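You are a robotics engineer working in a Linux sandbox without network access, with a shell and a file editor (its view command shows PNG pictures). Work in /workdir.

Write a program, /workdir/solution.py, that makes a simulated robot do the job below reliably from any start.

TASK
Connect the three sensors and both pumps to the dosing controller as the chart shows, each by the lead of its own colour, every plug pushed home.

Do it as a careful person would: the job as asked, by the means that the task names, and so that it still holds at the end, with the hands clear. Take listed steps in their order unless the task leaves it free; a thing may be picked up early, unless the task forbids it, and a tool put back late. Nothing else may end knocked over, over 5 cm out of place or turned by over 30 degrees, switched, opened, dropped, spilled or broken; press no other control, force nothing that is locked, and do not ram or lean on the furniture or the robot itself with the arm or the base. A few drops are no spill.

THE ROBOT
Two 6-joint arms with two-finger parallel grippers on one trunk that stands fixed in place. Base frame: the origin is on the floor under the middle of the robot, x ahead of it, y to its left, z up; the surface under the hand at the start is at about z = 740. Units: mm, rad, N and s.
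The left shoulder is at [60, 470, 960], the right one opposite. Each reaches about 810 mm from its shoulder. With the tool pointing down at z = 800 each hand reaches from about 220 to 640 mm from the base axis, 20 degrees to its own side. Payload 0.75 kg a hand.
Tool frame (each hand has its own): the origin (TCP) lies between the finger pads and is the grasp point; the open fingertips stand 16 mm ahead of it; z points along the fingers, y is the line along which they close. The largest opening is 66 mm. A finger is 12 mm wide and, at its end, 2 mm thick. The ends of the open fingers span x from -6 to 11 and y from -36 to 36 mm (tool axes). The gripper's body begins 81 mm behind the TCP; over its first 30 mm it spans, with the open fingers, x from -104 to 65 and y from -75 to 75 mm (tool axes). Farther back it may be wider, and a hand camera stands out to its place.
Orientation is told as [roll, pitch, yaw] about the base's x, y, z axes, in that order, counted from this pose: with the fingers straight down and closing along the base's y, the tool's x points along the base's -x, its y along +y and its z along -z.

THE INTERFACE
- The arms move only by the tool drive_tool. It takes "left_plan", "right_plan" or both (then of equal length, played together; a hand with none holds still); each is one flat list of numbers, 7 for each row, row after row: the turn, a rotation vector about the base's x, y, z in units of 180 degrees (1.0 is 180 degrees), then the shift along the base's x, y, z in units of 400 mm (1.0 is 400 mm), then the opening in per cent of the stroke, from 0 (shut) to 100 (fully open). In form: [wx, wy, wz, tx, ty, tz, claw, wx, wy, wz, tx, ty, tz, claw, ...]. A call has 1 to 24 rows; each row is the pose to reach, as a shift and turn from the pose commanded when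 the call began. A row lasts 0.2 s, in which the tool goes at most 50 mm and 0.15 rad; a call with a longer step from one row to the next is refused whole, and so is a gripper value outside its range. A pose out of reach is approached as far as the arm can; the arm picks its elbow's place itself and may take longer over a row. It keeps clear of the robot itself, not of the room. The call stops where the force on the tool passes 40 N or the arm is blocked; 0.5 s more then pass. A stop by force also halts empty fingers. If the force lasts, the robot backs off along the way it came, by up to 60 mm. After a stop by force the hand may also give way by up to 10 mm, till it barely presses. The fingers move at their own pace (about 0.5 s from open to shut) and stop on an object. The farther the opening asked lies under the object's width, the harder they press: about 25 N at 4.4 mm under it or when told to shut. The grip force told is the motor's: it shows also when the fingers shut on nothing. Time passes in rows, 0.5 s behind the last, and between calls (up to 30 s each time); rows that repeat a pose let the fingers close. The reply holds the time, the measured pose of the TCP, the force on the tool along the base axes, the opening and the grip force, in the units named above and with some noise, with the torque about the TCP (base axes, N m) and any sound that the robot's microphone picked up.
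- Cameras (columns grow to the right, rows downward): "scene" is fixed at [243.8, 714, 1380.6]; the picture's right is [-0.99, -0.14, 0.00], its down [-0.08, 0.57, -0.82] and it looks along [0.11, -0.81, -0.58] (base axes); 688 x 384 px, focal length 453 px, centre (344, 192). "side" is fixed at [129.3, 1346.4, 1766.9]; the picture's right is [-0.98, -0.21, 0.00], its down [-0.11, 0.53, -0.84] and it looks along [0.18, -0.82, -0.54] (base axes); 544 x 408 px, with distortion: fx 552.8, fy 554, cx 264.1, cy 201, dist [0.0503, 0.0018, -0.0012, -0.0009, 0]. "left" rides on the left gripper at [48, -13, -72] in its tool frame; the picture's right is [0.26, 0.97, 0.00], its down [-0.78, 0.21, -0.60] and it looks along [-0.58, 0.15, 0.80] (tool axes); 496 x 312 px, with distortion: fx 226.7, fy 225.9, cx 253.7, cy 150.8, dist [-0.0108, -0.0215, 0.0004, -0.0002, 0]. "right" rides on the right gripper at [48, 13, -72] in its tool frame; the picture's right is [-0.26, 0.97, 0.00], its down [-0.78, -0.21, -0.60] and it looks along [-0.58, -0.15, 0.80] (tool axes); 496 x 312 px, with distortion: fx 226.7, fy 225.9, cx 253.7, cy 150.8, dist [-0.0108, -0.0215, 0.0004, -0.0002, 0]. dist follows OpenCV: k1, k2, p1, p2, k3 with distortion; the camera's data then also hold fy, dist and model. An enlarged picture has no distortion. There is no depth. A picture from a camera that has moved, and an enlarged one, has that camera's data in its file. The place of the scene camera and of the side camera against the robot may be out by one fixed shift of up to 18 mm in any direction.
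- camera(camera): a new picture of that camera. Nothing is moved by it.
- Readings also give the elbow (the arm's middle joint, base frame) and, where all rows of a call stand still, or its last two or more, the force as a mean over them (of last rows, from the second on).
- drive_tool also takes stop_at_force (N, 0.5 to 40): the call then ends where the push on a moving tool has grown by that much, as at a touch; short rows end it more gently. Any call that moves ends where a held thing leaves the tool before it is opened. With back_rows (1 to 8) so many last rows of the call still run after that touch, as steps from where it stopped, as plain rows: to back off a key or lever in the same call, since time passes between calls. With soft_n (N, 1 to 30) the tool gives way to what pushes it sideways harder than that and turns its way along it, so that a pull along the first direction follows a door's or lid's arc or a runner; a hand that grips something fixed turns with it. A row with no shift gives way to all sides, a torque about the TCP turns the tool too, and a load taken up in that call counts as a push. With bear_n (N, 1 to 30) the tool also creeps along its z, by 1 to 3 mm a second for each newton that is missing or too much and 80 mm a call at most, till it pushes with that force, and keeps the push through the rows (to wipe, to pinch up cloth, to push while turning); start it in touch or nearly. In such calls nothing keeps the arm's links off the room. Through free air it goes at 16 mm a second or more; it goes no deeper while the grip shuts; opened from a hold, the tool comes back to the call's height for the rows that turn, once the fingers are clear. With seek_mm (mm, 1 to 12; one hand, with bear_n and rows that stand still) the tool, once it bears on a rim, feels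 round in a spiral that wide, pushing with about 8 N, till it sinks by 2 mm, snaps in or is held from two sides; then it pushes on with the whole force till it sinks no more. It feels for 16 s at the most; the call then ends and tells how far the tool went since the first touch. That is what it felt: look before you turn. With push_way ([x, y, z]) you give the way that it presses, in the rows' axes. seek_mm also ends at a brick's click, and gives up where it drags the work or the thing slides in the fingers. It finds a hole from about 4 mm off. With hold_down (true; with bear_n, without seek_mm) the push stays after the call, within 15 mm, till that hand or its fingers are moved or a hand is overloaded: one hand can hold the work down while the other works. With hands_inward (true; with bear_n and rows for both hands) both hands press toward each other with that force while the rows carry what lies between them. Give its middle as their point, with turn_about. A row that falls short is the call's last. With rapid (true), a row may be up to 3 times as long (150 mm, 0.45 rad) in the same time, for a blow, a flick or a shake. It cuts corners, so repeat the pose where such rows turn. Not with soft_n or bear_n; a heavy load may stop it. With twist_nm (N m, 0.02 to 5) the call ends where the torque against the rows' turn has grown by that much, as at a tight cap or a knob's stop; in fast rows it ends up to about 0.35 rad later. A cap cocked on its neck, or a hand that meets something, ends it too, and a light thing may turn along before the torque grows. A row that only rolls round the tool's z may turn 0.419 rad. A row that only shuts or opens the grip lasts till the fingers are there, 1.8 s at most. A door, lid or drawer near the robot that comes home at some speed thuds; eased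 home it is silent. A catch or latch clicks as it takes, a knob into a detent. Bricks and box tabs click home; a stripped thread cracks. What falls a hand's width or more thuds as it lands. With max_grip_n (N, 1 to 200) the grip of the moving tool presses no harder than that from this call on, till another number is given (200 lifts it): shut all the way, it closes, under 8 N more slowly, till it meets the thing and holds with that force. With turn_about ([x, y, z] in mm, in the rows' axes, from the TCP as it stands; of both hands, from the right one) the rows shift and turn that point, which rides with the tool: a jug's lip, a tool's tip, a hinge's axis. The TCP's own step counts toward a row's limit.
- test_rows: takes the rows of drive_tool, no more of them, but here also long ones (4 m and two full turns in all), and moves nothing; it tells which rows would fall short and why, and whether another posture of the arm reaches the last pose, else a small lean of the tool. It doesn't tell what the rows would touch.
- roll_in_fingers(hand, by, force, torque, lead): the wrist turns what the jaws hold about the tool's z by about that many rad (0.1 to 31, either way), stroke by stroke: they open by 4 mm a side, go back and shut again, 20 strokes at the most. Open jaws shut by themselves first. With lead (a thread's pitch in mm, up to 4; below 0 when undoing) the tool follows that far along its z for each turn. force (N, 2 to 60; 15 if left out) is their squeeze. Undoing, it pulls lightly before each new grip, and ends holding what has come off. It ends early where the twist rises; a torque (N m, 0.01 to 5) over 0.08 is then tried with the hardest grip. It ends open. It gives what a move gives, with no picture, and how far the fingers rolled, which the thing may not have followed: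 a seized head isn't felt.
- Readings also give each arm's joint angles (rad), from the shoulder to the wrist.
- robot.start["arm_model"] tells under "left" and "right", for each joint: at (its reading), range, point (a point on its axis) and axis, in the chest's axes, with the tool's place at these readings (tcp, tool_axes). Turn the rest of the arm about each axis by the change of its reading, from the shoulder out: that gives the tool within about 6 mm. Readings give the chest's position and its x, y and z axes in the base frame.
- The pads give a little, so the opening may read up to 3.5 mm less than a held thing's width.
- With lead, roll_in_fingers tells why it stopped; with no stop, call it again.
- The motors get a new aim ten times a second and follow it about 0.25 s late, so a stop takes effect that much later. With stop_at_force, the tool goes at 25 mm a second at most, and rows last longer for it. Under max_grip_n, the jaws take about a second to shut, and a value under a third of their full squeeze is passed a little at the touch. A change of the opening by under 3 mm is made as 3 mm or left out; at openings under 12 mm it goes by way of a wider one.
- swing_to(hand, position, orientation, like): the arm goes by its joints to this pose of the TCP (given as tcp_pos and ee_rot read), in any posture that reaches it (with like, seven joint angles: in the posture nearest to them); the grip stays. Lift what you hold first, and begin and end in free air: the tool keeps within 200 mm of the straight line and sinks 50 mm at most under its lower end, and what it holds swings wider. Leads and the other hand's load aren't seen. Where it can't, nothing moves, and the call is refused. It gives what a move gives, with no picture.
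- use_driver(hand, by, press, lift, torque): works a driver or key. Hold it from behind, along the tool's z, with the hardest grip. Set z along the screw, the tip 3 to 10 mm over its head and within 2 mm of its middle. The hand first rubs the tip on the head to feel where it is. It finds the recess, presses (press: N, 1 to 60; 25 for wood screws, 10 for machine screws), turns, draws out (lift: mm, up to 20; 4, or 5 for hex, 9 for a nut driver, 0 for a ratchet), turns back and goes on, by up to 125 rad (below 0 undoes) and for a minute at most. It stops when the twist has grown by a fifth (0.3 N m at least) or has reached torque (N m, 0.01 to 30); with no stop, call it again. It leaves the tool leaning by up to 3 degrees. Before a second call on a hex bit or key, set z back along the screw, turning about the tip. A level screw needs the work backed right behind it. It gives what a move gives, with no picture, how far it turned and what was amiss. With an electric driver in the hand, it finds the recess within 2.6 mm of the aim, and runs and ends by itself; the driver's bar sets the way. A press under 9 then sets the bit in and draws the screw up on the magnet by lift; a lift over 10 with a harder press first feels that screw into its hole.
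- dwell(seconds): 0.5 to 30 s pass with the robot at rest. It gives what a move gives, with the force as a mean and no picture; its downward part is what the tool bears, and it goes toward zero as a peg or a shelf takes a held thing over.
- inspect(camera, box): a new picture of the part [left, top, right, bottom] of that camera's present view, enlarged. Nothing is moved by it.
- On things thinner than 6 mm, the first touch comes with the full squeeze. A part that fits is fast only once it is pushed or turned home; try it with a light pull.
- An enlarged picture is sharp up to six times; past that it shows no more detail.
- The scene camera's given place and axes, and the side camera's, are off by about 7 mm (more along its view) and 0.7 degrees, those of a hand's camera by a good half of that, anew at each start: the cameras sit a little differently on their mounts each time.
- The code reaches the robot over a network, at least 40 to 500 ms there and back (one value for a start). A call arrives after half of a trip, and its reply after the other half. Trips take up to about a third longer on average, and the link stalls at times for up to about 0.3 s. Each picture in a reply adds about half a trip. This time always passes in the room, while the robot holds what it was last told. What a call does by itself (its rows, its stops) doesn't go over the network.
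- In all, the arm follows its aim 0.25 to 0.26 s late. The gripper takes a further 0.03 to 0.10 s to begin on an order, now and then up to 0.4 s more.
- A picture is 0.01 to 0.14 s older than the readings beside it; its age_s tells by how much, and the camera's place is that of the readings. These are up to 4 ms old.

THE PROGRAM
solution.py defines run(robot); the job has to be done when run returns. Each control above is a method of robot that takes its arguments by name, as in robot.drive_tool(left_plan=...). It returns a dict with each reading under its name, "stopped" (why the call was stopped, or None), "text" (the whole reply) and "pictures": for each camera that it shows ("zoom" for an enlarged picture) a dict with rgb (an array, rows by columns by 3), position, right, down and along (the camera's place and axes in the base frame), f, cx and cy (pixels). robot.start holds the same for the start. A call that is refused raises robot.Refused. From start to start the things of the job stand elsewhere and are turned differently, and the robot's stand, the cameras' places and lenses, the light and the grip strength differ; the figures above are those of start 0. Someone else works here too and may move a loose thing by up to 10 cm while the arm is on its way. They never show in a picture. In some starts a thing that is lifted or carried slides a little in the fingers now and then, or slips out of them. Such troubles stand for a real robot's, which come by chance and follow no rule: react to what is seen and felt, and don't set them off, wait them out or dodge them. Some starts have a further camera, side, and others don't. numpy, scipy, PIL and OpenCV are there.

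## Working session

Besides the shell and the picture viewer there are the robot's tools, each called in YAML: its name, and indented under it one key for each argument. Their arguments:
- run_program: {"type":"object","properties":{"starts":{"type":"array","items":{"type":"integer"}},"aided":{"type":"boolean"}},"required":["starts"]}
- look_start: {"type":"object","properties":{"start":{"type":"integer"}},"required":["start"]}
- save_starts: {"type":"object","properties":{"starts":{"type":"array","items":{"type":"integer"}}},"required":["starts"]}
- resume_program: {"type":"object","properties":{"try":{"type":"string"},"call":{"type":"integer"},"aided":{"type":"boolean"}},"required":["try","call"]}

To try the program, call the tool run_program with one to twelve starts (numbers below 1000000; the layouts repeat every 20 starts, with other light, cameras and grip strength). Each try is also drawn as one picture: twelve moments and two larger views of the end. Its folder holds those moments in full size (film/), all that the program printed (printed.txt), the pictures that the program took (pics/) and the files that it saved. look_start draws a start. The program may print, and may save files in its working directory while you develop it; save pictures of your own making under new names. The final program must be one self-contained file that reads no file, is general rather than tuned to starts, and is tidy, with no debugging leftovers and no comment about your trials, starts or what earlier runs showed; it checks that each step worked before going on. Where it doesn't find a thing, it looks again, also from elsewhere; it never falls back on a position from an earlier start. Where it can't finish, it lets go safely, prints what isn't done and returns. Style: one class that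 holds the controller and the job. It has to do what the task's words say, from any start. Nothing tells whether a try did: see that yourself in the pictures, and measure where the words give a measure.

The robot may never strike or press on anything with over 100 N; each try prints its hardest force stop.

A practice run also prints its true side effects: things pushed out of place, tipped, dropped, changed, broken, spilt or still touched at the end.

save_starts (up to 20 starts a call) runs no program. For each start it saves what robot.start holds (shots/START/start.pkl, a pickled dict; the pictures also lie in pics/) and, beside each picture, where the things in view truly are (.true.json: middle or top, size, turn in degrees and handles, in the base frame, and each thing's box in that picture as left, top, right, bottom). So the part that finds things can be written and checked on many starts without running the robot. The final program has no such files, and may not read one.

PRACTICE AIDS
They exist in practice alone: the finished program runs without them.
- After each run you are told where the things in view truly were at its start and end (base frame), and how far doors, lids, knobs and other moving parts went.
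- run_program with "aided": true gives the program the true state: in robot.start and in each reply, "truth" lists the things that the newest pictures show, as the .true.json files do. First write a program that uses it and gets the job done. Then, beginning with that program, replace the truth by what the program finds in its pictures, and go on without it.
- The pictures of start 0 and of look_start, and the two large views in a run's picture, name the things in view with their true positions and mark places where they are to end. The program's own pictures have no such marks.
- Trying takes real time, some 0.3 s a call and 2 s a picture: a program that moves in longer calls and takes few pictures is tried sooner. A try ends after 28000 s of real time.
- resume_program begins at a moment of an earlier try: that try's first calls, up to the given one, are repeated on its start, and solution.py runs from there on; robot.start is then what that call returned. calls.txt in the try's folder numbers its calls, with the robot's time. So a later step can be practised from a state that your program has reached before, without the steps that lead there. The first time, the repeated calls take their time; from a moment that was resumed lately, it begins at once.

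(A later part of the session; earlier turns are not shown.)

```bash
cd /workdir; sed -n 1,340p src/c_job.py
```

```text
    def travel(self, arm, tool, stride=35.0):
        """Goes to a pose, with the other arm out of the way."""
        for other in self.arms.values():
            if other is not arm:
                self.park(other)
        arm.working = True
        self.go_round(arm, tool, stride)

    def go_round(self, arm, tool, stride):
        """Goes to a pose, by way of higher poses if the straight way is too near to things."""
        start, points = self.true_tool(arm), self.outline(arm, arm.opening)
        enough = min(15, self.clearance(start, points) - 2, self.clearance(tool, points) - 2)
        routes = []
        for lift in (0, 30, 60, 100, 140):
            via = [self.stepped_back(arm, end, min(start[2, 3], tool[2, 3]) + lift) for end in (start, tool)] if lift else []
            postures = [arm.joints] + [backward(arm, waypoint) for waypoint in via + [tool]]
            if any(joints is None for joints in postures):
                continue
            gap = min(self.clearance(row, points) for first, last in zip(postures, postures[1:])
                      for row in self.path_between(arm, first, last, 20))
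            routes.append((gap, -lift, via))
            if gap >= enough:
                break
        if not routes or max(routes)[0] < enough - 8:
            raise RuntimeError("there is no clear way to a pose")
        self.move(arm, tool, stride, max(routes)[2])

    def stepped_back(self, arm, tool, height):
        """The pose raised to at least this height, drawn toward the open table and kept in reach."""
        lift = max(0, height - tool[2, 3])
        inward = np.clip(((STAND_FRONT + self.row()[0, 3]) / 2 - tool[0, 3]) / 300, -0.3, 0.3)
        tool = pose(lift * (Z + inward * X)) @ tool
        wrist = carried(tool, -Z * WRIST) - arm.points[1]
        return pose(-wrist * max(0, 1 - (FULL_STRETCH - 12) / np.linalg.norm(wrist))) @ tool

    def park(self, arm):
        if arm.working:
            self.go_round(arm, hand((250, 380 * arm.side, 1000), yaw=-25 * arm.side), 35.0)
            arm.working = False

    # ------------------------------------------------------------ judging poses

    def outline(self, arm, opening):
        """The hand's points, with those of the plug that it holds."""
        if arm.held is None:
            return hand_points(opening)
        plug = carried(arm.held, np.outer((-24, 0, 14, 28), X))
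        return np.vstack([hand_points(2 * HALF_WIDTH), np.c_[plug, (4, 8, 8, 3)]])

    def clearance(self, tool, points):
        """How far the hand keeps from the devices, the chart, the table, the stand and the plugged plugs."""
        if not self.row_found:
            return np.inf
        x, y, z = carried(inverse(self.row()) @ tool, points[:, :3]).T
        gaps = [np.max([-x, z - DEVICE_TOP, np.abs(y) - ROW_HALF_LENGTH], axis=0),
                np.maximum(CHART_BEHIND - x, z - CHART_TOP),
                z + SOCKET_HEIGHT + 12 * (points[:, 2] > -20),
                stand_gap(carried(tool, points[:, :3])) - 4]
        gaps += [np.linalg.norm([np.minimum(x + 45, 0), y - SOCKETS[key], z], axis=0) - 9 for key in self.plugged]
        return np.min(gaps - points[:, 3])

    def strain(self, arm, tool, points):
        """How awkward a pose is for the arm and how tight for the hand; infinite if it is not to be had."""
        stretch = np.linalg.norm(carried(tool, -Z * WRIST) - arm.points[1])
        joints = backward(arm, tool) if stretch < FULL_STRETCH - 12 else None
        if joints is None or joints[4] < 0.2 or np.any(np.abs(joints - arm.middle) > arm.travel - 0.12):
            return np.inf
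        gap = self.clearance(tool, points)
        if tool[0, 3] < STAND_FRONT + 150:
            as_read = forward(arm, joints - self.unknowns[arm.slots][:6])
            gap = min(gap, stand_gap(carried(as_read, points[:, :3])).min() - KEEP_OFF)
        if gap < 1:
            return np.inf
        return np.sum(np.maximum(0, [(stretch - 520) / 35, (0.5 - joints[4]) / 0.2, (10 - gap) / 6]) ** 2)

    def aimed(self, arm, point, distance, lean, tilt, yaw):
        """The pose from which the camera sees a point clear of the fingers."""
        tool = hand(lean=lean, tilt=tilt, yaw=yaw)
        sight = arm.mount[:3, 3] + distance * np.array([-0.33, 0.08 * arm.side, 0.94])
        return pose(point - carried(tool, sight)) @ tool

    def seated(self, socket, colour, roll, depth):
        """The pose of a plug whose tip is this deep in a socket."""
        return socket @ pose(X * (depth - HALF_LENGTH - PIN[colour]), roll=roll * DEG)

    def best_roll(self, arm, key, held):
        """The easiest roll about the socket's axis for putting a held plug in: (cost, roll)."""
        socket, points, choices = self.socket(key), hand_points(30), []
        for roll in range(-40, 41, 10):
            home, before = (self.seated(socket, key[0], roll, depth) @ inverse(held) for depth in (PIN[key[0]], -30))
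            cost = self.strain(arm, home, points) + self.strain(arm, raised(before, 20), points) / 4
            choices.append((cost + (roll / 25) ** 2, roll))
        return min(choices)

    def go_to_see(self, point, distance, stances):
        """Goes to the easiest stance (cost, arm, tilt, yaw) that has a point in view; gives its arm."""
        choices = []
        for cost, arm, tilt, yaw in stances:
            tool = self.aimed(arm, point, distance, 0, tilt, yaw)
            choices.append((cost + self.strain(arm, tool, hand_points(arm.opening)) + (not arm.working), arm, tool))
        cost, arm, tool = cheapest(choices)
        if cost == np.inf:
            return None
        self.travel(arm, tool)
        return arm

    # ------------------------------------------------------------ finding the devices

    def calibrate(self, arm):
        """Finds the camera's place on the hand, the row of sockets, and the errors of the arm."""
        views = []
        for x, y, z in ((300, 200, 920), (280, 100, 940), (260, 300, 900), (320, 160, 980), (240, 180, 900)):
            self.travel(arm, hand((x, y * arm.side, z)))
            views.append(self.look_at(arm, (8, 0, 15), 2.0))
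            if len(views) > 1 and self.calibrate_mount(arm, views):
                break
        for x, y, yaw in ((540, 60, -10), (480, -40, -30), (580, 200, 0), (460, 140, -20), (620, 20, -20)):
            if self.row_found:
                break
            self.travel(arm, self.aimed(arm, (x, y * arm.side, TABLE + SOCKET_HEIGHT), 320, 0, 30, yaw * arm.side))
            self.sight_rings(self.look_at(arm, (20, 0, 15), 1.2), rough=True)
        if not self.row_found:
            raise RuntimeError("the sockets were not found")
        sightings = 0
        for y, distance, lean, tilt, yaw in ((70, 230, 0, 32, -25), (240, 200, 15, 30, 15), (120, 190, -20, 22, -5),
                                             (40, 200, 10, 35, -45), (250, 250, 0, 25, -15), (180, 260, 0, 35, 0)):
            tool = self.aimed(arm, carried(self.row(), Y * y * arm.side), distance, lean * arm.side, tilt,
                              yaw * arm.side + heading(self.row()) / DEG)
            if sightings < 4 and self.strain(arm, tool, hand_points(STROKE)) < np.inf:
                self.travel(arm, tool)
                sightings += bool(self.sight_rings(self.look_at(arm, (20, 0, 15), 1.2), rough=True))

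    # ------------------------------------------------------------ finding the plugs

    def open_sockets(self, colour):
        return [key for key in SOCKETS if key[0] == colour and key not in self.plugged]

    @staticmethod
    def in_clear_view(view, points):
        """Whether points lie well within the picture, and clear of the fingers."""
        x, _, z = ((points - view.camera[:3, 3]) @ view.tool[:3, :3]).T
        return in_picture(view, project(view, points), 12) & (-x < 0.5 * z)

    def note_plugs(self, view):
        """Brings the list of loose plugs up to date with a view of the table."""
        cords, eye = cords_in(view), view.camera[:3, 3]
        for colour in HUE:
            seated = [carried(self.socket(key), -X * 16) for key in self.plugged if key[0] == colour]

            def wanted(place):
                x, y, _ = carried(inverse(self.row()), place)
                sight = (place - eye) / np.linalg.norm(place - eye)
                return ((x < -4 or abs(y) > ROW_HALF_LENGTH) and np.linalg.norm(place - eye) < 480
                        and all(np.linalg.norm(np.cross(sight, plug - eye)) > 18 for plug in seated))

            count = len(self.open_sockets(colour))
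            found = lying_plugs(view, colour, wanted) if count else []
            for plug in found:
                plug.fresh = bool(self.in_clear_view(view, plug.pose[:3, 3]))
                plug.crowding, plug.shift, plug.opening = room_beside(view, cords, plug.pose)
            kept = [plug for plug in self.loose if plug.colour == colour
                    and not self.in_clear_view(view, plug.pose[:3, 3])]
            for plug in found:
                twins = [old for old in kept if np.linalg.norm(old.pose[:3, 3] - plug.pose[:3, 3]) < 15]
                if plug.fresh or not any(old.fresh for old in twins):
                    kept = [old for old in kept if not any(old is twin for twin in twins)] + [plug]
            kept.sort(key=lambda plug: -plug.quality - 0.15 * plug.fresh)
            self.loose = [plug for plug in self.loose if plug.colour != colour] + kept[:count]
        view.cords = cords
        self.table_views = [view] + self.table_views[:7]

    def overlook(self, place, yaw, distance, arms):
        """Looks down on a place on the table from the easiest pose that is turned about this way."""
        arm = self.go_to_see(place, distance, [((turn / 90) ** 2 + (tilt + 10) / 30, arm, tilt, yaw / DEG + turn)
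                                               for arm in arms for turn in range(-180, 180, 20)
                                               for tilt in (-10, 5, 20)])
        if arm:
            self.note_plugs(self.look(arm))

    def search(self, colours, thorough):
        """Looks over the table until the plugs of these colours, or at least one of them, are known."""
        missing = sum(len(self.open_sockets(colour)) for colour in colours)
        side = 1 if sum(SOCKETS[colour, "device"] for colour in colours) > 0 else -1
        x, y, _ = self.row()[:3, 3]
        places = [(x - 170, y + along * side, -90 * side) for along in (50, 170, -60, 290)]
        if thorough:
            places += [(x - back, y + along * side, 0) for back in (70, 200, 320) for along in (100, 330, -130)]
            places += [(x - 170, y + along * side, -90 * side) for along in (420, -200, -340)]
        for x, y, yaw in places:
            if sum(plug.colour in colours for plug in self.loose) >= (1 if thorough else missing):
                return
            self.overlook(np.array([max(x, STAND_FRONT + 50), y, TABLE]), (yaw + 55 * side * self.vain_searches) * DEG,
                          290 - 30 * self.vain_searches, self.arms.values())
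        self.vain_searches += thorough and not self.loose

    # ------------------------------------------------------------ choosing what to do next

    def socket_for(self, plug):
        """A free socket for a plug; of two plugs, each gets the one that leaves the lead uncrossed."""
        keys = sorted(self.open_sockets(plug.colour), key=SOCKETS.get)
        others = [other for other in self.loose if other.colour == plug.colour and other is not plug]
        if len(keys) == 1 or not others:
            return max(keys, key=lambda key: key[1] == "device")
        left = plug.pose[:3, 1] + others[0].pose[:3, 1]
        return keys[int(left @ (plug.pose[:3, 3] - others[0].pose[:3, 3]) > 0)]

    def plan_for(self, plug):
        """The best hand and grip for a plug; a grip that can't put it in may still serve to move it."""
        key, flat = self.socket_for(plug), pose(plug.pose[:3, 3], yaw=heading(plug.pose))
        roll, pitch, _ = rotation_vector(flat[:3, :3].T @ plug.pose[:3, :3]) / DEG
        points = hand_points(plug.opening)
        best = Record(cost=np.inf, plug=plug, key=key, arm=None)
        for arm, tilt in itertools.product(self.arms.values(), (22, 12, 32, 2, -12)):
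            cost, lean = min((self.strain(arm, flat @ grip_on_plug(lean, tilt, plug.shift), points)
                              + ((lean - roll / 2) / 12) ** 2, lean) for lean in (0, 8, -8, 16, -16, 24, -24, 32, -32))
            cost += min(((tilt + pitch - 22) / 12) ** 2, 3) + 0.5 * (not arm.working)
            cost += self.failed_grips[key, arm.name, tilt]
            if cost < best.cost:
                cost += min(10, self.best_roll(arm, key, inverse(grip_on_plug(0, tilt + pitch, plug.shift + 3)))[0])
            if cost < best.cost:
                best = Record(cost=cost, plug=plug, key=key, arm=arm, lean=lean, tilt=tilt)
        return best

    def choose(self):
        """The next plug: one that lies clear, near the devices, and hasn't given trouble."""
        def cost(plan):
            plug = plan.plug
            distance = -carried(inverse(self.row()), plug.pose[:3, 3])[0]
            return (0.15 * min(plan.cost, 50) + 3 * plug.crowding + 4 * (1 - plug.quality) + distance / 30
                    + 3 * self.setbacks[plug.colour] + 2 * bool(plan.arm and not plan.arm.working) - 0.5 * plug.fresh)

        for _ in range(12):
            if not self.loose:
                self.search([colour for colour in HUE if self.open_sockets(colour)], thorough=True)
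            if not self.loose:
                break
            plan = min(map(self.plan_for, self.loose), key=cost)
            plug = plan.plug
            if plug.fresh:
                return plan
            self.forget(plug)
            self.overlook(plug.pose[:3, 3], heading(plug.pose), 220, [plan.arm] if plan.arm else self.arms.values())
        raise RuntimeError("no loose plug was seen clearly")

    def forget(self, plug):
        self.loose = [other for other in self.loose if other is not plug]

    # ------------------------------------------------------------ picking a plug up

    def close_look(self, arm, plug):
        """The plug as it is seen from just above it."""
        view = self.look_at(arm, carried(inverse(self.true_tool(arm)), plug.pose[:3, 3]), 1.8)
        found = lying_plugs(view, plug.colour, lambda place: np.linalg.norm(place - plug.pose[:3, 3]) < 25)
        found = [seen for seen in found if seen.pose[:3, 0] @ plug.pose[:3, 0] > 0.9]
        if not found:
            plug.fresh = False
            raise RuntimeError("the plug is no longer where it was")
        seen = min(found, key=lambda seen: np.linalg.norm(seen.pose[:3, 3] - plug.pose[:3, 3]))
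        plug.pose = seen.pose
        plug.crowding, plug.shift, plug.opening = room_beside(view, cords_in(view), seen.pose)

    def pick(self, plan):
        arm, plug = plan.arm, plan.plug

        def above(height):
            flat = pose(plug.pose[:3, 3], yaw=heading(plug.pose))
            flat[2, 3] = max(flat[2, 3] - 0.5, TABLE + 5.5)
            return flat @ pose(rotation(X * plan.lean * DEG) @ Z * height) @ grip_on_plug(plan.lean, plan.tilt, plug.shift)

        arm.opening = 32
        self.travel(arm, above(48))
        self.close_look(arm, plug)
        arm.opening = plug.opening
        self.snags[plug.colour] += 1
        self.lower(arm, above)
        width = self.set_opening(arm, 0)
        if not NARROWEST_GRIP < width < WIDEST_GRIP:
            raise RuntimeError(f"the fingers hold {width} mm, not a plug")
        arm.held = squeezed(inverse(self.true_tool(arm)) @ plug.pose, width)
        self.forget(plug)
        self.move(arm, self.stepped_back(arm, above(25), above(25)[2, 3] + 45), 12, via=[above(25)])
        self.measure_held(arm, plug.colour, self.look_at(arm, arm.held[:3, 3], 3.0))
        self.snags[plug.colour] = 0

    def lower(self, arm, above):
        """Brings the open fingers down round a thing; `above` gives the pose at each height over it."""
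        self.move(arm, above(30))
        self.servo(arm, above(16), 2.5, tries=3)
        self.unsettle()
        self.move(arm, above(7), 6)
        self.servo(arm, above(0), 2.0, 6, tries=2)
        if np.linalg.norm(self.miss(arm, above(0))) > 7:
            raise RuntimeError("something is in the way of the fingers")

    def unsettle(self):
        """Marks all loose plugs as possibly moved."""
        for plug in self.loose:
            plug.fresh = False

    def measure_held(self, arm, colour, view):
        """Finds how the plug sits between the fingers, where it may have slid and turned."""
        if self.width(arm) < NARROWEST_GRIP:
            raise RuntimeError("the plug has slipped out")
        guess = view.tool @ squeezed(arm.held, self.width(arm))
        spread = (3, 1.2, 3, 0.03 + askew(self.width(arm)) / 3, 0.12, 0.03)
        plug, quality = fit_plug(view, colour, guess, spread)
        to_beat = quality + 0.08
        for x, z, pitch in grid((0, -6, 6), (0, -4), (0, -0.25, 0.25, -0.5, 0.5))[1:]:
            if quality > 0.68:
                break
            other, agreement = fit_plug(view, colour, guess @ pose((x, 0, z), pitch=pitch), spread)
            if agreement > max(quality, to_beat):
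                plug, quality = other, agreement
        if quality < 0.45:
            raise RuntimeError("the plug can't be made out between the fingers")
        arm.held = inverse(view.tool) @ plug

    def tug(self, plug):
        """Draws a plug that is hard to get at into the open by its cord."""
        self.snags[plug.colour] = 0
        self.overlook(carried(plug.pose, -X * 110), heading(plug.pose), 290, self.arms.values())
        view, points, choices = self.table_views[0], hand_points(18), []
        for index, place in list(enumerate(cord_behind(view, plug)))[3::2]:
            beside = carried(place, grid((-8, 0, 8), (-12, -9, -6, 6, 9, 12), (0,)))
            crowding = sampled(view.cords, project(view, beside)[None]).mean()
            for arm, turn, lean in itertools.product(self.arms.values(), (0, np.pi), (0, 8, -8)):
                tool = raised(place, 1.5) @ pose(yaw=turn) @ grip_on_plug(lean, 0, 0)
                cost = self.strain(arm, tool, points) + index / 5 + 20 * crowding + abs(lean) / 8 + (not arm.working)
                choices.append((cost, arm, tool, 8 * index + 32))
        cost, arm, tool, length = cheapest(choices or [(np.inf, None, None, None)])
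        if cost == np.inf:
            raise RuntimeError("the cord can't be gripped")
        goal = self.tug_goal(arm, plug, tool, length)
        arm.opening = 18
        self.travel(arm, raised(tool, 48))
        self.lower(arm, lambda height: raised(tool, height))
        if self.set_opening(arm, 0) < 1.5:
            raise RuntimeError("the fingers missed the cord")
        self.move(arm, raised(goal, 8), 15, via=[raised(tool, 15), raised(goal, 15)])
```

```bash
cd /workdir; sed -n 340,667p src/c_job.py
```

```text
        self.move(arm, raised(goal, 8), 15, via=[raised(tool, 15), raised(goal, 15)])
        self.release(arm)

    def tug_goal(self, arm, plug, tool, length):
        """Where to take a cord that is gripped this far from its plug, without straining its other end."""
        def openness(place):
            return min(place[0] - STAND_FRONT, -carried(inverse(self.row()), place)[0], 100)

        start, points, choices = plug.pose[:3, 3], hand_points(30), [(np.inf, None)]
        anchors = [carried(self.socket(key), -X * 40) for key in self.plugged if key[0] == plug.colour]
        for shift in grid(range(-210, 211, 30), range(-210, 211, 30), (0,)):
            goal = pose(shift) @ tool
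            way = (goal[:3, 3] - start) * [1, 1, 0]
            distance = np.linalg.norm(way)
            drawn = distance - length
            if drawn < 90 and all(np.linalg.norm(goal[:3, 3] - anchor) < CORD_LENGTH - length for anchor in anchors):
                gain = openness(start + way / max(distance, 1) * max(drawn, 25)) + min(drawn, 60) / 2
                choices.append((self.strain(arm, raised(goal, 8), points) * 3 + np.linalg.norm(shift) / 20 - gain, goal))
        cost, goal = cheapest(choices)
        if cost == np.inf:
            raise RuntimeError("there is no room to draw the cord")
        return goal

    # ------------------------------------------------------------ putting a plug in

    def sight_socket(self, arm, key):
        """Looks at the held plug and its socket together; gives the socket's pose as the arm knows it."""
        view = self.look_at(arm, carried(arm.held, X * 4), 2.7)
        self.sight_rings(view, learn=False)
        self.measure_held(arm, key[0], view)
        return self.true_tool(arm, view.joints) @ inverse(view.tool) @ self.socket(key)

    def tip_of(self, arm, target):
        """Where the tip of the held plug is in the frame of the socket that it is to go into."""
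        return carried(inverse(target.socket) @ self.true_tool(arm) @ arm.held, X * (HALF_LENGTH + PIN[target.colour]))

    def holding(self, arm, target, tip):
        """The tool's pose that puts the tip of the held plug at this place in the socket's frame."""
        return self.seated(target.socket @ pose(tip), target.colour, target.roll, 0) @ inverse(arm.held)

    def press(self, arm, target, tip, force, guided):
        """Goes toward a place and presses along the pin; tells whether the plug clicked.

        Each joint is led ahead by what it will yield to the force and, when the hole guides
        the pin, by the friction that it meets on the straight way in.
        """
        tool = self.holding(arm, target, tip)
        start = self.joints_for(arm, pose(-3 * target.socket[:3, 0]) @ tool) if guided else arm.joints
        command, _ = self.command_for(arm, self.joints_for(arm, tool), start)
        point = arm.held @ pose(X * (HALF_LENGTH + PIN[target.colour]))
        levers = jacobian(lambda joints: forward(arm, joints) @ point, arm.joints)[:3]
        command += levers.T @ target.socket[:3, 0] * force / self.STIFFNESS
        path = self.path_between(arm, arm.command, command, 2.5)[-12:]
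        self.drive(arm, path + path[-1:])
        if self.width(arm) < NARROWEST_GRIP:
            raise RuntimeError("the plug has slipped out")
        return "snap" in self.reply["text"] or "click" in self.reply["text"]

    def push_home(self, arm, target, aim):
        """Feels the pin into its hole and pushes it on to the end; tells whether it got there."""
        home, stalls, tip = PIN[target.colour], 0, self.tip_of(arm, target)
        for _ in range(16):
            depth, off = tip[0], tip[1:] - aim
            if depth < 1.2:
                push = (3.5 + 2 * stalls, *(aim - 0.5 * off * bool(stalls))), 0, False
            elif depth < 3.5 and stalls % 2 and np.linalg.norm(off) > 0.7:
                push = (depth + 2, *(aim - 0.5 * off)), 3, False
            elif depth < home - 5.5:
                push = (depth + 3, *aim), 6 + 4 * stalls, True
            else:
                push = (depth + 1.5, *aim), 13 + 4 * stalls, True
            clicked = self.press(arm, target, *push)
            tip = self.tip_of(arm, target)
            if clicked:
                self.press(arm, target, (tip[0] + 1, *aim), 12, True)
                return True
            stalls = 0 if tip[0] - depth > 2.5 else stalls + (tip[0] - depth < 1)
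            if stalls > 1 and tip[0] > home - 0.3:
                return True
            if stalls > (2 if tip[0] < 1.2 else 3) or np.linalg.norm(tip[1:] - aim) > 4:
                return False
        return False

    def line_up(self, arm, key, target, aim):
        """Brings the pin to just before its hole, looking again while the plug shifts in the fingers."""
        for _ in range(4):
            for depth in (-17, -8):
                self.move(arm, self.holding(arm, target, (depth, *aim)))
            held = arm.held
            target.socket = self.sight_socket(arm, key)
            if np.linalg.norm(change_between(held, arm.held) * [1, 1, 1, 30, 30, 30]) < 3.5:
                break
            cost, target.roll = self.best_roll(arm, key, arm.held)
            if cost == np.inf:
                raise RuntimeError("the plug has turned too far in the fingers")
        self.move(arm, self.holding(arm, target, (-2.5, *aim)))

    def shed_cord(self, arm, target):
        """Draws the plug back and points its pin down, so that a cord that lies across the pin slides off."""
        points, choices = self.outline(arm, 0), []
        for back, height, pitch in grid((80, 120, 160, 200), (50, 80), (60, 45, 30)):
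            tool = target.socket @ pose((-back, 0, height), pitch=pitch * DEG) @ inverse(arm.held)
            choices.append((self.strain(arm, tool, points) + (back - height) / 60 - pitch / 8, tool))
        cost, tool = cheapest(choices)
        self.move(arm, self.holding(arm, target, (-45, 0, 20)), 15)
        if cost < np.inf:
            self.travel(arm, tool, 20)

    def insert(self, arm, key, roll):
        """Brings the held plug to a socket and pushes it home."""
        target = Record(socket=self.socket(key), colour=key[0], roll=roll)
        for aims in ([(0, 0.3)], [(0, 0.3), (0.8, 1.0)], [(0, 0.3), (-0.8, -0.6)]):
            self.travel(arm, self.holding(arm, target, (-42, 0, 30)), 20)
            self.sight_rings(self.look_at(arm, (0, 0, 15), 1.4))
            target.socket = self.socket(key)
            self.move(arm, self.holding(arm, target, (-26, 0, 3)), 15)
            for aim in np.array(aims):
                self.line_up(arm, key, target, aim)
                home = self.push_home(arm, target, aim)
                self.ease_off(arm)
                if home:
                    self.plugged[key] = target.roll
                    return
                self.move(arm, self.holding(arm, target, (-10, *self.tip_of(arm, target)[1:])), 4)
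            self.shed_cord(arm, target)
        raise RuntimeError("the plug does not go in")

    def ease_off(self, arm):
        """Takes the push off the arm, where it stands."""
        self.drive(arm, self.path_between(arm, arm.command, arm.joints + arm.lag[:, 0], 8.0)[-20:])

    def release(self, arm):
        """Opens the fingers and draws them straight back."""
        self.set_opening(arm, 30)
        arm.held = None
        clear = self.true_tool(arm) @ pose(-Z * 30)
        self.move(arm, self.stepped_back(arm, clear, clear[2, 3] + 25), 15, via=[clear])

    def connect(self, plan):
        arm, key = plan.arm, plan.key
        self.pick(plan)
        cost, roll = self.best_roll(arm, key, arm.held)
        if cost > 10:
            self.lay_down(arm, key)
            return
        self.insert(arm, key, roll)
        self.release(arm)
        gap = self.gap_seen(arm, key)
        if gap is not None:
            self.put_right(key, gap)

    # ------------------------------------------------------------ making sure that a plug is home

    def gap_seen(self, arm, key):
        """How far a plug stands out of its socket: infinite if the socket is empty, None if unclear."""
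        view = self.look_at(arm, carried(inverse(self.true_tool(arm)) @ self.socket(key), -X * 8), 2.2)
        ring = self.sight_rings(view).get(key, 0)
        home = self.seated(self.socket(key), key[0], self.plugged[key], PIN[key[0]])
        fits = [(*fit_plug(view, key[0], home @ pose(-X * back, roll=roll), (3, 0.5, 0.5, 0.2, 0.02, 0.02)), back)
                for back in (0, 5, 10) for roll in (0, 0.5, -0.5)]
        plug, quality, _ = max(fits, key=lambda fit: fit[1] - fit[2] / 100)
        if ring and quality > 0.45:
            return -(inverse(home) @ plug)[0, 3]
        return np.inf if ring > 40 else None

    def put_right(self, key, gap):
        """Pushes a plug on that stands out of its socket, or notes that it has come out."""
        if gap == np.inf:
            del self.plugged[key]
        elif gap > GAP_ALLOWED:
            self.push_again(key, gap)

    def push_again(self, key, gap):
        """Takes hold of a plug in its socket and pushes it home."""
        grips = [(arm, inverse(grip_on_plug(0, tilt, 0))) for arm in self.arms.values() for tilt in (22, 12, 32)]
        cost, roll, arm, held = cheapest([(*self.best_roll(arm, key, held), arm, held) for arm, held in grips])
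        if cost == np.inf:
            raise RuntimeError("the plug can't be reached")
        depth = PIN[key[0]] - gap

        def above(height):
            return self.seated(self.socket(key), key[0], roll, depth) @ inverse(held) @ pose(-Z * height)

        arm.opening = 28
        self.travel(arm, above(48))
        self.sight_rings(self.look_at(arm, (0, 0, 50), 1.6))
        self.lower(arm, above)
        width = self.set_opening(arm, 0)
        if width < NARROWEST_GRIP:
            del self.plugged[key]
        elif width < WIDEST_GRIP:
            arm.held, self.plugged[key] = held, roll
            target = Record(socket=self.socket(key), colour=key[0], roll=roll)
            target.socket = target.socket @ pose(self.tip_of(arm, target) - X * depth)
            self.push_home(arm, target, np.zeros(2))
            self.ease_off(arm)
        self.release(arm)

    def check(self, key):
        """Looks at a plug, from other sides if need be, and puts it right; tells whether it was home."""
        for turn in (0, 40, -40):
            arm = self.go_to_see(self.socket(key)[:3, 3], 165,
                                 [(abs(aside) / 20 + abs(tilt - 22) / 10, arm, tilt, turn + aside)
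                                  for arm in self.arms.values() for tilt in (22, 32, 12) for aside in (0, 20, -20)])
            gap = self.gap_seen(arm, key) if arm else None
            if gap is not None:
                self.put_right(key, gap)
                return gap <= GAP_ALLOWED
        self.push_again(key, 2.0)
        return key in self.plugged

    # ------------------------------------------------------------ putting a plug aside

    def clutter(self, place):
        """The share of the table round a plug's pose that leads covered when it was last seen."""
        points = carried(place, grid(range(-24, 29, 4), range(-24, 25, 4), (-4,)))
        shares = np.full(len(points), 0.1)
        for view in self.table_views[::-1]:
            seen = self.in_clear_view(view, points)
            shares[seen] = sampled(view.cords, project(view, points)[None])[0][seen]
        return shares.mean()

    def lay_down(self, arm, key):
        """Lays the held plug on a free place from which it can be taken to its socket."""
        grip = grip_on_plug(0, 22, 0)
        taker = min(self.arms.values(), key=lambda other: self.best_roll(other, key, inverse(grip))[0])
        points, choices = hand_points(30), []
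        for back, along, yaw in grid((100, 130, 160, 200, 240), range(-150, 151, 30), range(-90, 91, 30)):
            place = self.socket(key) @ pose((-back, along, 7 - SOCKET_HEIGHT), yaw=yaw * DEG)
            cost = self.strain(arm, place @ inverse(arm.held), points) + self.strain(taker, place @ grip, points)
            if cost < np.inf:
                choices.append((cost + 30 * self.clutter(place) + (back + abs(along) + abs(yaw)) / 150, place))
        if not choices:
            raise RuntimeError("there is no place to lay the plug down")
        place = cheapest(choices)[1]
        tool = place @ inverse(arm.held)
        self.travel(arm, raised(tool, 55), 20)
        self.move(arm, raised(tool, 12), 15)
        self.move(arm, raised(tool, 1), 6)
        self.release(arm)
        self.expect_plug(key[0], place)

    def expect_plug(self, colour, place):
        self.loose.append(Record(colour=colour, pose=place, quality=0.8, fresh=False, crowding=0, shift=0, opening=28))

    def put_back(self, arm, key):
        """Draws the held plug away from the sockets and lays it down."""
        tool = self.true_tool(arm)
        back = 20 * self.row()[:3, 0] * (carried(inverse(self.row()), tool[:3, 3])[0] > -70)
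        self.move(arm, self.stepped_back(arm, pose(-back) @ tool, 815), 10, via=[pose(-back) @ tool])
        self.lay_down(arm, key)

    def let_go(self, key):
        """After a step that failed: puts down whatever a hand holds, and lifts the hand clear."""
        self.unsettle()
        for arm in self.arms.values():
            if arm.held is not None and key not in self.plugged:
                if self.width(arm) > NARROWEST_GRIP and self.attempt(self.put_back, arm, key):
                    continue
                if arm.held is not None:
                    place = self.true_tool(arm) @ arm.held
                    self.expect_plug(key[0], pose((*place[:2, 3], TABLE + 7), yaw=heading(place)))
            if arm.opening == 0 or self.true_tool(arm)[2, 3] < TABLE + 65:
                self.attempt(self.release, arm)

    # ------------------------------------------------------------ the job

    def attempt(self, step, *arguments):
        """Runs a step; gives False, and prints why, if it goes wrong."""
        try:
            return step(*arguments) is not False
        except (RuntimeError, ValueError, self.robot.Refused) as trouble:
            print(f"{step.__name__.replace('_', ' ')}: {trouble}")
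            return False

    def prepare(self):
        for arm, colours in (("left", ("blue", "yellow", "green")), ("right", ("purple", "red"))):
            self.calibrate(self.arms[arm])
            self.search(colours, thorough=False)

    def next_plug(self):
        """Connects one more plug, or at least brings one to a better place."""
        plan = self.choose()
        if plan.arm is None or self.snags[plan.plug.colour] > 1:
            self.setbacks[plan.plug.colour] += 0.5
            worked = self.attempt(self.tug, plan.plug)
        else:
            worked = self.attempt(self.connect, plan)
            self.failed_grips[plan.key, plan.arm.name, plan.tilt] += 2 * (not worked)
        if not worked:
            self.setbacks[plan.plug.colour] += 1
            self.let_go(plan.key)

    def check_all(self):
        """Looks at every plug; gives those that were not home."""
        side = 1 if self.arms["left"].working else -1
        doubtful = []
        for key in sorted(self.plugged, key=lambda key: -side * SOCKETS[key]):
            if not self.attempt(self.check, key):
                doubtful.append(key)
                self.let_go(key)
        return doubtful

    def work(self):
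        """Connects the plugs and looks them over, until all are home; gives those that are not."""
        steps, doubtful = 0, []
        for _ in range(5):
            while len(self.plugged) < len(SOCKETS) and steps < 40 and self.vain_searches < 3:
                steps += 1
                self.attempt(self.next_plug)
            doubtful = self.check_all()
            if not doubtful:
                break
        return [key for key in SOCKETS if key not in self.plugged or key in doubtful]

    def run(self):
        ready = any(self.attempt(self.prepare) for _ in range(3))
        left = self.work() if ready else list(SOCKETS)
        for arm in self.arms.values():
            self.attempt(self.park, arm)
        for colour, end in left:
            print(f"not done: the {colour} lead is not home in the {DEVICE[colour] if end == 'device' else end}")
        if not left:
            print("all ten plugs are home")


def run(robot):
    Wiring(robot).run()
```

```bash
cd /workdir; cat dev/debug.py; cat dev/lib.py; cat dev/show.py; cat dev/sum.py
```

```text
# ================================================================ development hooks
import pickle, time, copy, traceback, os
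np.set_printoptions(suppress=True, precision=1, linewidth=200)
LOG = []; DRIVES = []; STATES = {}; _T0 = time.time(); _OUT = open("dbg.txt", "w")
def dbg(*a):
    print(*a, file=_OUT, flush=True)
def _wrap(name, after=None, before=None):
    if not hasattr(Wiring, name): return
    old = getattr(Wiring, name)
    def new(self, *a, **k):
        if before: before(self, *a, **k)
        try: r = old(self, *a, **k)
        except RuntimeError as e:
            if not hasattr(e, "told"): e.told = 1; dbg(f"XX c{self.robot._n} t{self.reply['t']} {name}: {e}")
            raise
        if after: after(self, r, *a, **k)
        return r
    new.__name__ = name; setattr(Wiring, name, new)
def _look(self, view, arm, box=None):
    view.n = len(LOG); view.t = self.reply.get("t"); view.call = self.robot._n; view.truth = self.reply.get("truth")
    view.unknowns = self.unknowns.copy(); view.held = arm.held; view.kind = traceback.extract_stack()[-3].name
    if view.kind == "look_at": view.kind = traceback.extract_stack()[-4].name
    LOG.append(view)
_wrap("look", _look)
def _key(k): return k[0][:2] + k[1][0]
def _rings(self, seen, view, **k):
    d = change_between(self.true_tool(view.arm, view.joints), view.tool); view.seen = seen; view.unknowns = self.unknowns.copy()
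    dbg(f"  rings v{view.n}", {_key(k): v for k, v in seen.items()}, "local", d[:3], d[3:] / DEG, "row", self.unknowns[36:39], round(self.unknowns[39] / DEG, 2))
_wrap("sight_rings", _rings)
def _move(self, r, arm, tool, *a, **k):
    d = change_between(tool, self.true_tool(arm))
    dbg(f"    move {arm.name} c{self.robot._n} t{self.reply['t']} to", tool[:3, 3], "err", d[:3], d[3:] / DEG, "F", self.reply[arm.name + "_ft_force"], "via" * bool(k.get("via") or len(a) > 1 and a[1]))
_wrap("move", _move)
def _drive(self, r, arm, path, **k):
    DRIVES.append(dict(call=self.robot._n, arm=arm.name, joints=arm.joints.copy(), command=arm.command.copy(), lag=arm.lag.copy(), options=k, reply={a: b for a, b in self.reply.items() if a != 'pictures'}))
    extra = [l for l in self.reply["text"].split("\n") if not l.startswith(("t:", "left", "right", "chest", "stops so far"))]
    if extra: dbg(f"  !! c{self.robot._n} t{self.reply['t']}", extra)
_wrap("drive", _drive)
def _plug(p): return f"{p.colour[:2]}({p.pose[0,3]:.0f},{p.pose[1,3]:.0f},{p.pose[2,3]:.0f} h{heading(p.pose)/DEG:.0f} q{p.quality:.2f} c{p.crowding:.1f}{'*' * p.fresh})"
_wrap("note_plugs", lambda s, r, v: dbg(f"  table v{v.n}", *map(_plug, s.loose)))
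_wrap("calibrate_mount", lambda s, r, arm, v: dbg("mount", arm.name, r, s.unknowns[arm.slots][12:15]))
_wrap("calibrate", lambda s, r, arm: dbg("calibrated", arm.name, s.unknowns[arm.slots][:12] / DEG, s.unknowns[arm.slots][12:15]))
_wrap("choose", lambda s, p: dbg(f"PLAN c{s.robot._n} t{s.reply['t']}", _key(p.key), p.arm and p.arm.name, _plug(p.plug), p.arm and f"lean {p.lean} tilt {p.tilt} cost {p.cost:.1f}"), lambda s: snap(s))
_wrap("close_look", lambda s, r, arm, p: (setattr(LOG[-1], "plug", p.pose), dbg(f"  close v{LOG[-1].n}", _plug(p), p.shift, p.opening)))
_wrap("set_opening", lambda s, w, arm, o: dbg(f"  jaws {o} -> {w}", s.reply[arm.name + "_grasp_force"]))
_FIT = []; _fit_plug = fit_plug
def fit_plug(*a, **k):
    r = _fit_plug(*a, **k); _FIT.append(r); return r
def _held(s, r, arm, colour, v):
    d = inverse(v.held) @ arm.held; v.plug = v.tool @ arm.held; v.colour = colour
    dbg(f"  held v{v.n} q{max(f[1] for f in _FIT):.2f} n{len(_FIT)} change", d[:3, 3], rotation_vector(d[:3, :3]) / DEG)
_wrap("measure_held", _held, lambda *a: _FIT.clear())
_wrap("push_home", lambda s, r, *a: dbg("  PUSH", r), lambda s, arm, target, aim: dbg("  push from", s.tip_of(arm, target), "aim", aim))
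_wrap("press", lambda s, r, arm, target, tip, force, guided: dbg(f"   press c{s.robot._n} f{force:.0f}{'g' * guided} want", np.array(tip), "tip", s.tip_of(arm, target), "F", s.reply[arm.name + "_ft_force"]))
_wrap("insert", None, lambda s, arm, key, roll: (snap(s), dbg(f" INSERT c{s.robot._n}", _key(key), "roll", roll)))
def _home(s, r, arm, key):
    v = LOG[-1]; p, q = max(_FIT, key=lambda f: f[1]); v.plug = p; d = inverse(s.seated(s.socket(key), key[0], s.plugged[key], PIN[key[0]])) @ p
    dbg(f" HOME v{v.n}", _key(key), r if r is None else round(r, 1), f"q{q:.2f} ring {getattr(v, 'seen', {}).get(key)}", d[:3, 3], rotation_vector(d[:3, :3]) / DEG)
_wrap("gap_seen", _home, lambda *a: _FIT.clear())
for _n in ("pick", "connect", "go_round", "let_go", "prepare", "check", "next_plug", "release", "put_back"): _wrap(_n)
_wrap("shed_cord", None, lambda s, *a: dbg(f" SHED c{s.robot._n}"))
_wrap("lay_down", None, lambda s, arm, key: dbg(f" LAY c{s.robot._n}", _key(key)))
_wrap("push_again", None, lambda s, key, gap: dbg(f" AGAIN c{s.robot._n}", _key(key), round(gap, 1)))
_wrap("tug", None, lambda s, p: dbg(f" TUG c{s.robot._n}", _plug(p)))
_wrap("tug_goal", lambda s, g, arm, p, tool, length: dbg("  tug", arm.name, tool[:3, 3], "to", g[:3, 3], "length", length))
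_wrap("check_all", None, lambda s: (snap(s), dbg(f"CHECK c{s.robot._n} t{s.reply['t']}")))
def snap(j):
    d = {k: v for k, v in vars(j).items() if k not in ("robot", "prepare")}
    d["reply"] = {k: v for k, v in j.reply.items() if k != "pictures"}
    d["table_views"] = [Record(**{**vars(v), "image": np.zeros(v.image.shape[:2] + (0,)), "cords": v.cords.astype(np.uint8)}) for v in j.table_views]
    import zlib; STATES[j.robot._n] = zlib.compress(pickle.dumps(d))
def restore(robot, run, call):
    import glob, zlib
    states, start = pickle.load(open(glob.glob(f"/workdir/runs/{run}*/states.pkl")[0], "rb"))
    class Proxy:
        def __getattr__(self, k): return getattr(robot, k)
    p = Proxy(); p.start = start
    j = Wiring(p); vars(j).update(pickle.loads(zlib.decompress(states[call]))); return j
def save(job):
    out = []
    for v in LOG:
        d = dict(vars(v)); d["rgb"] = np.clip(v.image * v.arm.white + 0.5, 0, 255).astype(np.uint8); d["white"] = v.arm.white; d["arm"] = v.arm.name; del d["image"]; d.pop("cords", 0); out.append(d)
    pickle.dump(dict(views=out, start={k: v for k, v in job.robot.start.items()}, unknowns=job.unknowns, drives=DRIVES), open("log.pkl", "wb"))
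    pickle.dump((STATES, job.robot.start), open("states.pkl", "wb"))
    dbg("END plugged", len(job.plugged), "setbacks", dict(+job.setbacks), "calls", job.robot._n, "t", job.reply["t"], "wall", round(time.time() - _T0), "cpu", round(time.process_time()))
RESUME = None
def run(robot):
    resumed = RESUME and robot.start["t"] > 1
    job = restore(robot, *RESUME) if resumed else Wiring(robot)
    if resumed: job.prepare = lambda: None
    try: job.run()
    except Exception: dbg(traceback.format_exc()); raise
    finally: vars(job).pop("prepare", 0); save(job)
import pickle, sys, glob, numpy as np, cv2
sys.path.insert(0,'/workdir/dev')
from montage import mont
exec(open('/workdir/src/a_head.py').read()+open('/workdir/src/b_core.py').read()+open('/workdir/src/c_job.py').read())
np.set_printoptions(suppress=True, precision=2, linewidth=200)
def load(run):
    d=pickle.load(open(sorted(glob.glob(f'/workdir/runs/{run}*/log.pkl'),key=len)[0],'rb'))
    class R: start=d['start']
    j=Wiring(R); j.unknowns=d['unknowns']; vs=[]
    for v in d['views']:
        v=Record(**v); v.image=(v.rgb/v.white).astype(np.float32); v.arm=j.arms[v.arm]; vs.append(v)
    return j,vs
def canvas(v,k=2,gain=1.0):
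    im=np.clip(v.image*200*gain,0,255).astype(np.uint8)[...,::-1]
    return cv2.resize(im,None,fx=k,fy=k,interpolation=cv2.INTER_CUBIC)
def dots(im,v,pts,col=(0,0,255),k=2,r=1):
    for p in np.atleast_2d(project(v,pts)):
        cv2.circle(im,(int(round((p[0]+.5)*k-.5)),int(round((p[1]+.5)*k-.5))),r,col,-1)
exec(open('/workdir/dev/lib.py').read())
ims=[]
for a in sys.argv[1:]:
    if 'start' in a: run=a; j,vs=load(run+'/' if 0 else run); continue
    if a[0]=='c':
        lo,_,hi=a[1:].partition('-'); sel=[v for v in vs if int(lo)<=v.call<=int(hi or lo)]
    else: sel=[vs[int(a)]]
    for v in sel:
        im=canvas(v,1,1.15)
        if hasattr(v,'plug'): dots(im,v,plug_outline(v,v.plug,40)[0],(0,255,255),1,1)
        cv2.putText(im,f'{run[4:]} v{v.n} c{v.call} {v.kind}',(5,15),0,0.5,(0,0,255)); ims.append(im)
out=mont(ims,3 if len(ims)<10 else 4)
if out.shape[1]>1600: out=cv2.resize(out,None,fx=.8,fy=.8,interpolation=cv2.INTER_AREA)
cv2.imwrite('/workdir/dev/m.png',out)
import sys,glob,re
for d in sorted(glob.glob(f'/workdir/runs/{sys.argv[1]}*')):
    print('=====',d.split('/')[-1]); out=[]; presses=0
    for l in open(d+'/dbg.txt'):
        l=l.rstrip()
        if l.startswith('   press'): presses+=1
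        m=re.match(r'PLAN c(\d+) t(\S+) (\w+) (\w+) (\w+)\((.*?),(.*?),(\S+) h(\S+) q(\S+) c(\S+)\) (.*)',l)
        if m: out.append(f"\nc{m[1]} {m[3]} {m[4][0]} ({m[6]},{m[7]} h{m[9]} c{m[11][:-1]}) "+m[12].replace('lean ','l').replace(' tilt ',' t').replace(' cost ',' $')); presses=0
        elif l.startswith('  PUSH'): out.append(f" P{presses}{'+' if 'True' in l else '-'}"); presses=0
        elif l.startswith(' HOME'): w=l.split(); out.append(f" {w[2] if chk else 'gap'}={w[3]}" if (chk:=any('CHECK' in o for o in out[-30:])) or 1 else '')
        elif l.startswith('  jaws 0') and float(l.split()[3])>13.5: out.append(' w'+l.split()[3])
        elif l.startswith('CHECK'): out.append('\n'+l)
        elif l.startswith(('XX',' LAY',' SHED',' TUG',' AGAIN','  tug')): out.append(' ['+l.strip()[:110]+']')
        elif l.startswith('  !!') and 'snap' not in l[:40] or 'stopped' in l and l.startswith('  !!'): out.append(' [!'+('40N' if '40 N' in l else l[4:110])+']')
        elif l.startswith(('END','Trace','  File','mount left False','mount right False')) or 'Error' in l: out.append('\n'+l)
    print(''.join(out))
```

```bash
cd /workdir; python3 dev/sum.py 015 | cut -c1-260 | grep -vE '^c[0-9]+ \w+ \w \([^)]*\) l\S+ t\S+ \$\S+ P[0-9]+\+ (gap|...)=-?0\.[0-9]$' | grep -v '^$'; python3 dev/show.py 015_start15 50 51 015_start7 70 72 73 015_start17 51 52 53 54
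```

```text
===== 015_start10
c31 red r (467,-20 h125 c0.0) l-24 t22 $6.7 w15.4 P6+ gap=0.1
c65 grd l (467,112 h-120 c0.0) l24 t12 $6.8 w16.0 P4- [SHED c88] P9+ gap=-0.1
c144 rec r (483,-6 h108 c0.0) l-32 t22 $9.9 w15.1 P8+ gap=-0.8
c297 bld l (327,124 h-114 c0.0) l0 t22 $0.9 P9+ gap=1.0 [AGAIN c327 bld 1.0] P4+
c343 blc l (245,133 h-108 c0.0) l0 t22 $1.4 [XX c350 t490.9 pick: something is in the way of the fingers]
CHECK c383 t536.7 bld=0.0 yed=-0.0 grd=0.0 blc=-0.4 yec=0.4 grc=-0.2 puc=-0.3 rec=-0.7 pud=-0.4 red=-0.0
END plugged 10 setbacks {'blue': 1} calls 405 t 563.6 wall 969 cpu 24
===== 015_start12
CHECK c337 t425.3 bld=-0.1 yed=0.1 grd=0.1 blc=-0.1 yec=0.1 grc=0.1 puc=-0.4 rec=-0.4 pud=-0.4 red=-0.4
END plugged 10 setbacks {} calls 359 t 450.5 wall 781 cpu 21
===== 015_start14
c129 grc l (387,-30 h-88 c0.0) l0 t22 $2.3 P8- [SHED c157] P8+ gap=-0.3
c271 blc l (213,39 h-128 c0.0) l-8 t22 $1.6 P8- [SHED c298] P8+ gap=-0.6
CHECK c379 t520.6 red=-0.3 pud=-0.3 rec=-0.5 puc=-0.6 grc=0.1 yec=0.4 blc=-0.6 grd=-0.0 yed=0.1 bld=-0.2
END plugged 10 setbacks {} calls 401 t 547.6 wall 1009 cpu 21
===== 015_start15
c31 grd l (474,30 h-124 c0.0) l24 t12 $7.6 w15.6 P8+ gap=0.1
c216 yed l (342,50 h-80 c0.2) l0 t22 $0.9 [!40N] [XX c227 t412.7 move: the arm was stopped: stopped in row 10 (left hand): the force on the tool passed its limi] [LAY c228 yed]
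CHECK c358 t646.3 bld=-0.1 yed=0.1 grd=0.2 blc=-0.2 yec=-0.4 grc=2.1 [AGAIN c370 grc 2.1] P3+ puc=-0.2 rec=-0.3 pud=-0.4 red=-0.2
END plugged 10 setbacks {'yellow': 1} calls 393 t 706.4 wall 1104 cpu 24
===== 015_start17
c62 red r (437,-53 h86 c0.0) l-16 t12 $6.5 [LAY c71 red]
c79 grd l (447,45 h-99 c0.0) l32 t12 $9.6 w15.1 P8- [SHED c106] P9+ gap=-0.4
c229 pud r (343,-167 h103 c0.3) l0 t22 $0.0 P7+ gap=2.5 [AGAIN c258 pud 2.5] P4-
c276 red r (326,-164 h97 c0.0) l0 t22 $1.0 [XX c278 t395.7 close_look: the plug is no longer where it was]
c309 red r (338,-169 h90 c0.0) l0 t32 $1.8 P4- [SHED c333] P5+ gap=-0.2
CHECK c417 t588.6 bld=-0.0 yed=-0.3 grd=-0.0 blc=-0.4 yec=-0.2 grc=-0.4 puc=-0.4 rec=None rec=None rec=None [AGAIN c438 rec 2.0] P4- pud=2.3 [AGAIN c454 pud 2.3] P4- red=-0.2
END plugged 10 setbacks {'red': 1} calls 471 t 656.8 wall 1176 cpu 29
===== 015_start2
c162 red r (488,-45 h66 c0.0) l-16 t22 $4.4 P6+ gap=None
CHECK c340 t523.9 red=None red=-0.1 pud=-0.5 rec=-0.4 puc=-0.6 grc=0.4 yec=-0.3 blc=-0.4 grd=-0.1 yed=0.1 bld=-0.1
END plugged 10 setbacks {} calls 364 t 558.3 wall 887 cpu 21
===== 015_start3
CHECK c348 t499.3 bld=0.1 yed=-0.0 grd=-0.2 blc=-0.2 yec=-0.5 grc=-0.1 puc=-0.5 rec=-0.5 pud=-0.4 red=-0.3
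END plugged 10 setbacks {} calls 370 t 528.5 wall 941 cpu 22
===== 015_start4
c150 grd l (416,-6 h-127 c0.0) l16 t12 $5.9 [LAY c160 grd]
CHECK c357 t577.4 bld=-0.1 yed=0.2 grd=-0.1 blc=-0.5 yec=0.3 grc=-0.3 puc=-0.3 rec=-0.6 pud=-0.3 red=-0.5
END plugged 10 setbacks {} calls 379 t 608.4 wall 1001 cpu 27
===== 015_start5
c160 bld l (317,82 h-95 c0.0) l0 t22 $1.0 P9+ gap=None
CHECK c347 t550.7 bld=-0.4 yed=0.4 grd=-0.0 blc=-0.5 yec=-0.3 grc=-0.5 puc=-1.1 rec=-0.8 pud=0.3 red=-0.5
END plugged 10 setbacks {} calls 369 t 583.9 wall 898 cpu 24
===== 015_start7
c322 bld l (309,134 h-86 c1.0) l0 t22 $1.4 [XX c331 t418.2 pick: the fingers hold 3.2 mm, not a plug]
c335 bld l (309,106 h-95 c0.3) l0 t32 $1.8 [XX c345 t437.0 measure_held: the plug can't be made out between the fingers] [LAY c346 bld]
c354 bld l (407,195 h29 c0.0) l0 t12 $2.5 [TUG c354 bl(407,195,747 h29 q1.00 c0.0*)] [tug left [358.6 166.3 754.5] to [298.6 136.3 754.5] length 56] [XX c363 t465.5 tug: the fingers missed the cord]
CHECK c395 t502.1 bld=0.1 yed=-0.0 grd=0.1 blc=-0.6 yec=0.3 grc=-0.5 puc=-0.3 rec=0.3 pud=-0.3 red=-0.3
END plugged 10 setbacks {'blue': 3.5} calls 417 t 526.1 wall 980 cpu 24
===== 015_start8
c33 red r (491,-61 h109 c0.0) l-32 t22 $10.2 w14.5 P9+ gap=0.8
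c98 grd l (479,57 h-99 c0.0) l24 t22 $5.3 w15.6 P8+ gap=0.0
CHECK c342 t437.6 red=0.6 pud=-0.3 rec=-0.7 puc=-0.6 grc=0.2 yec=-0.5 blc=-0.3 grd=-0.0 yed=-0.2 bld=0.1
END plugged 10 setbacks {} calls 364 t 462.5 wall 761 cpu 21
===== 015_start9
CHECK c340 t455.5 bld=-0.0 yed=0.2 grd=0.0 blc=-0.2 yec=-0.3 grc=-0.2 puc=-0.6 rec=-0.5 pud=-0.6 red=-0.6
END plugged 10 setbacks {} calls 362 t 483.2 wall 819 cpu 22
```

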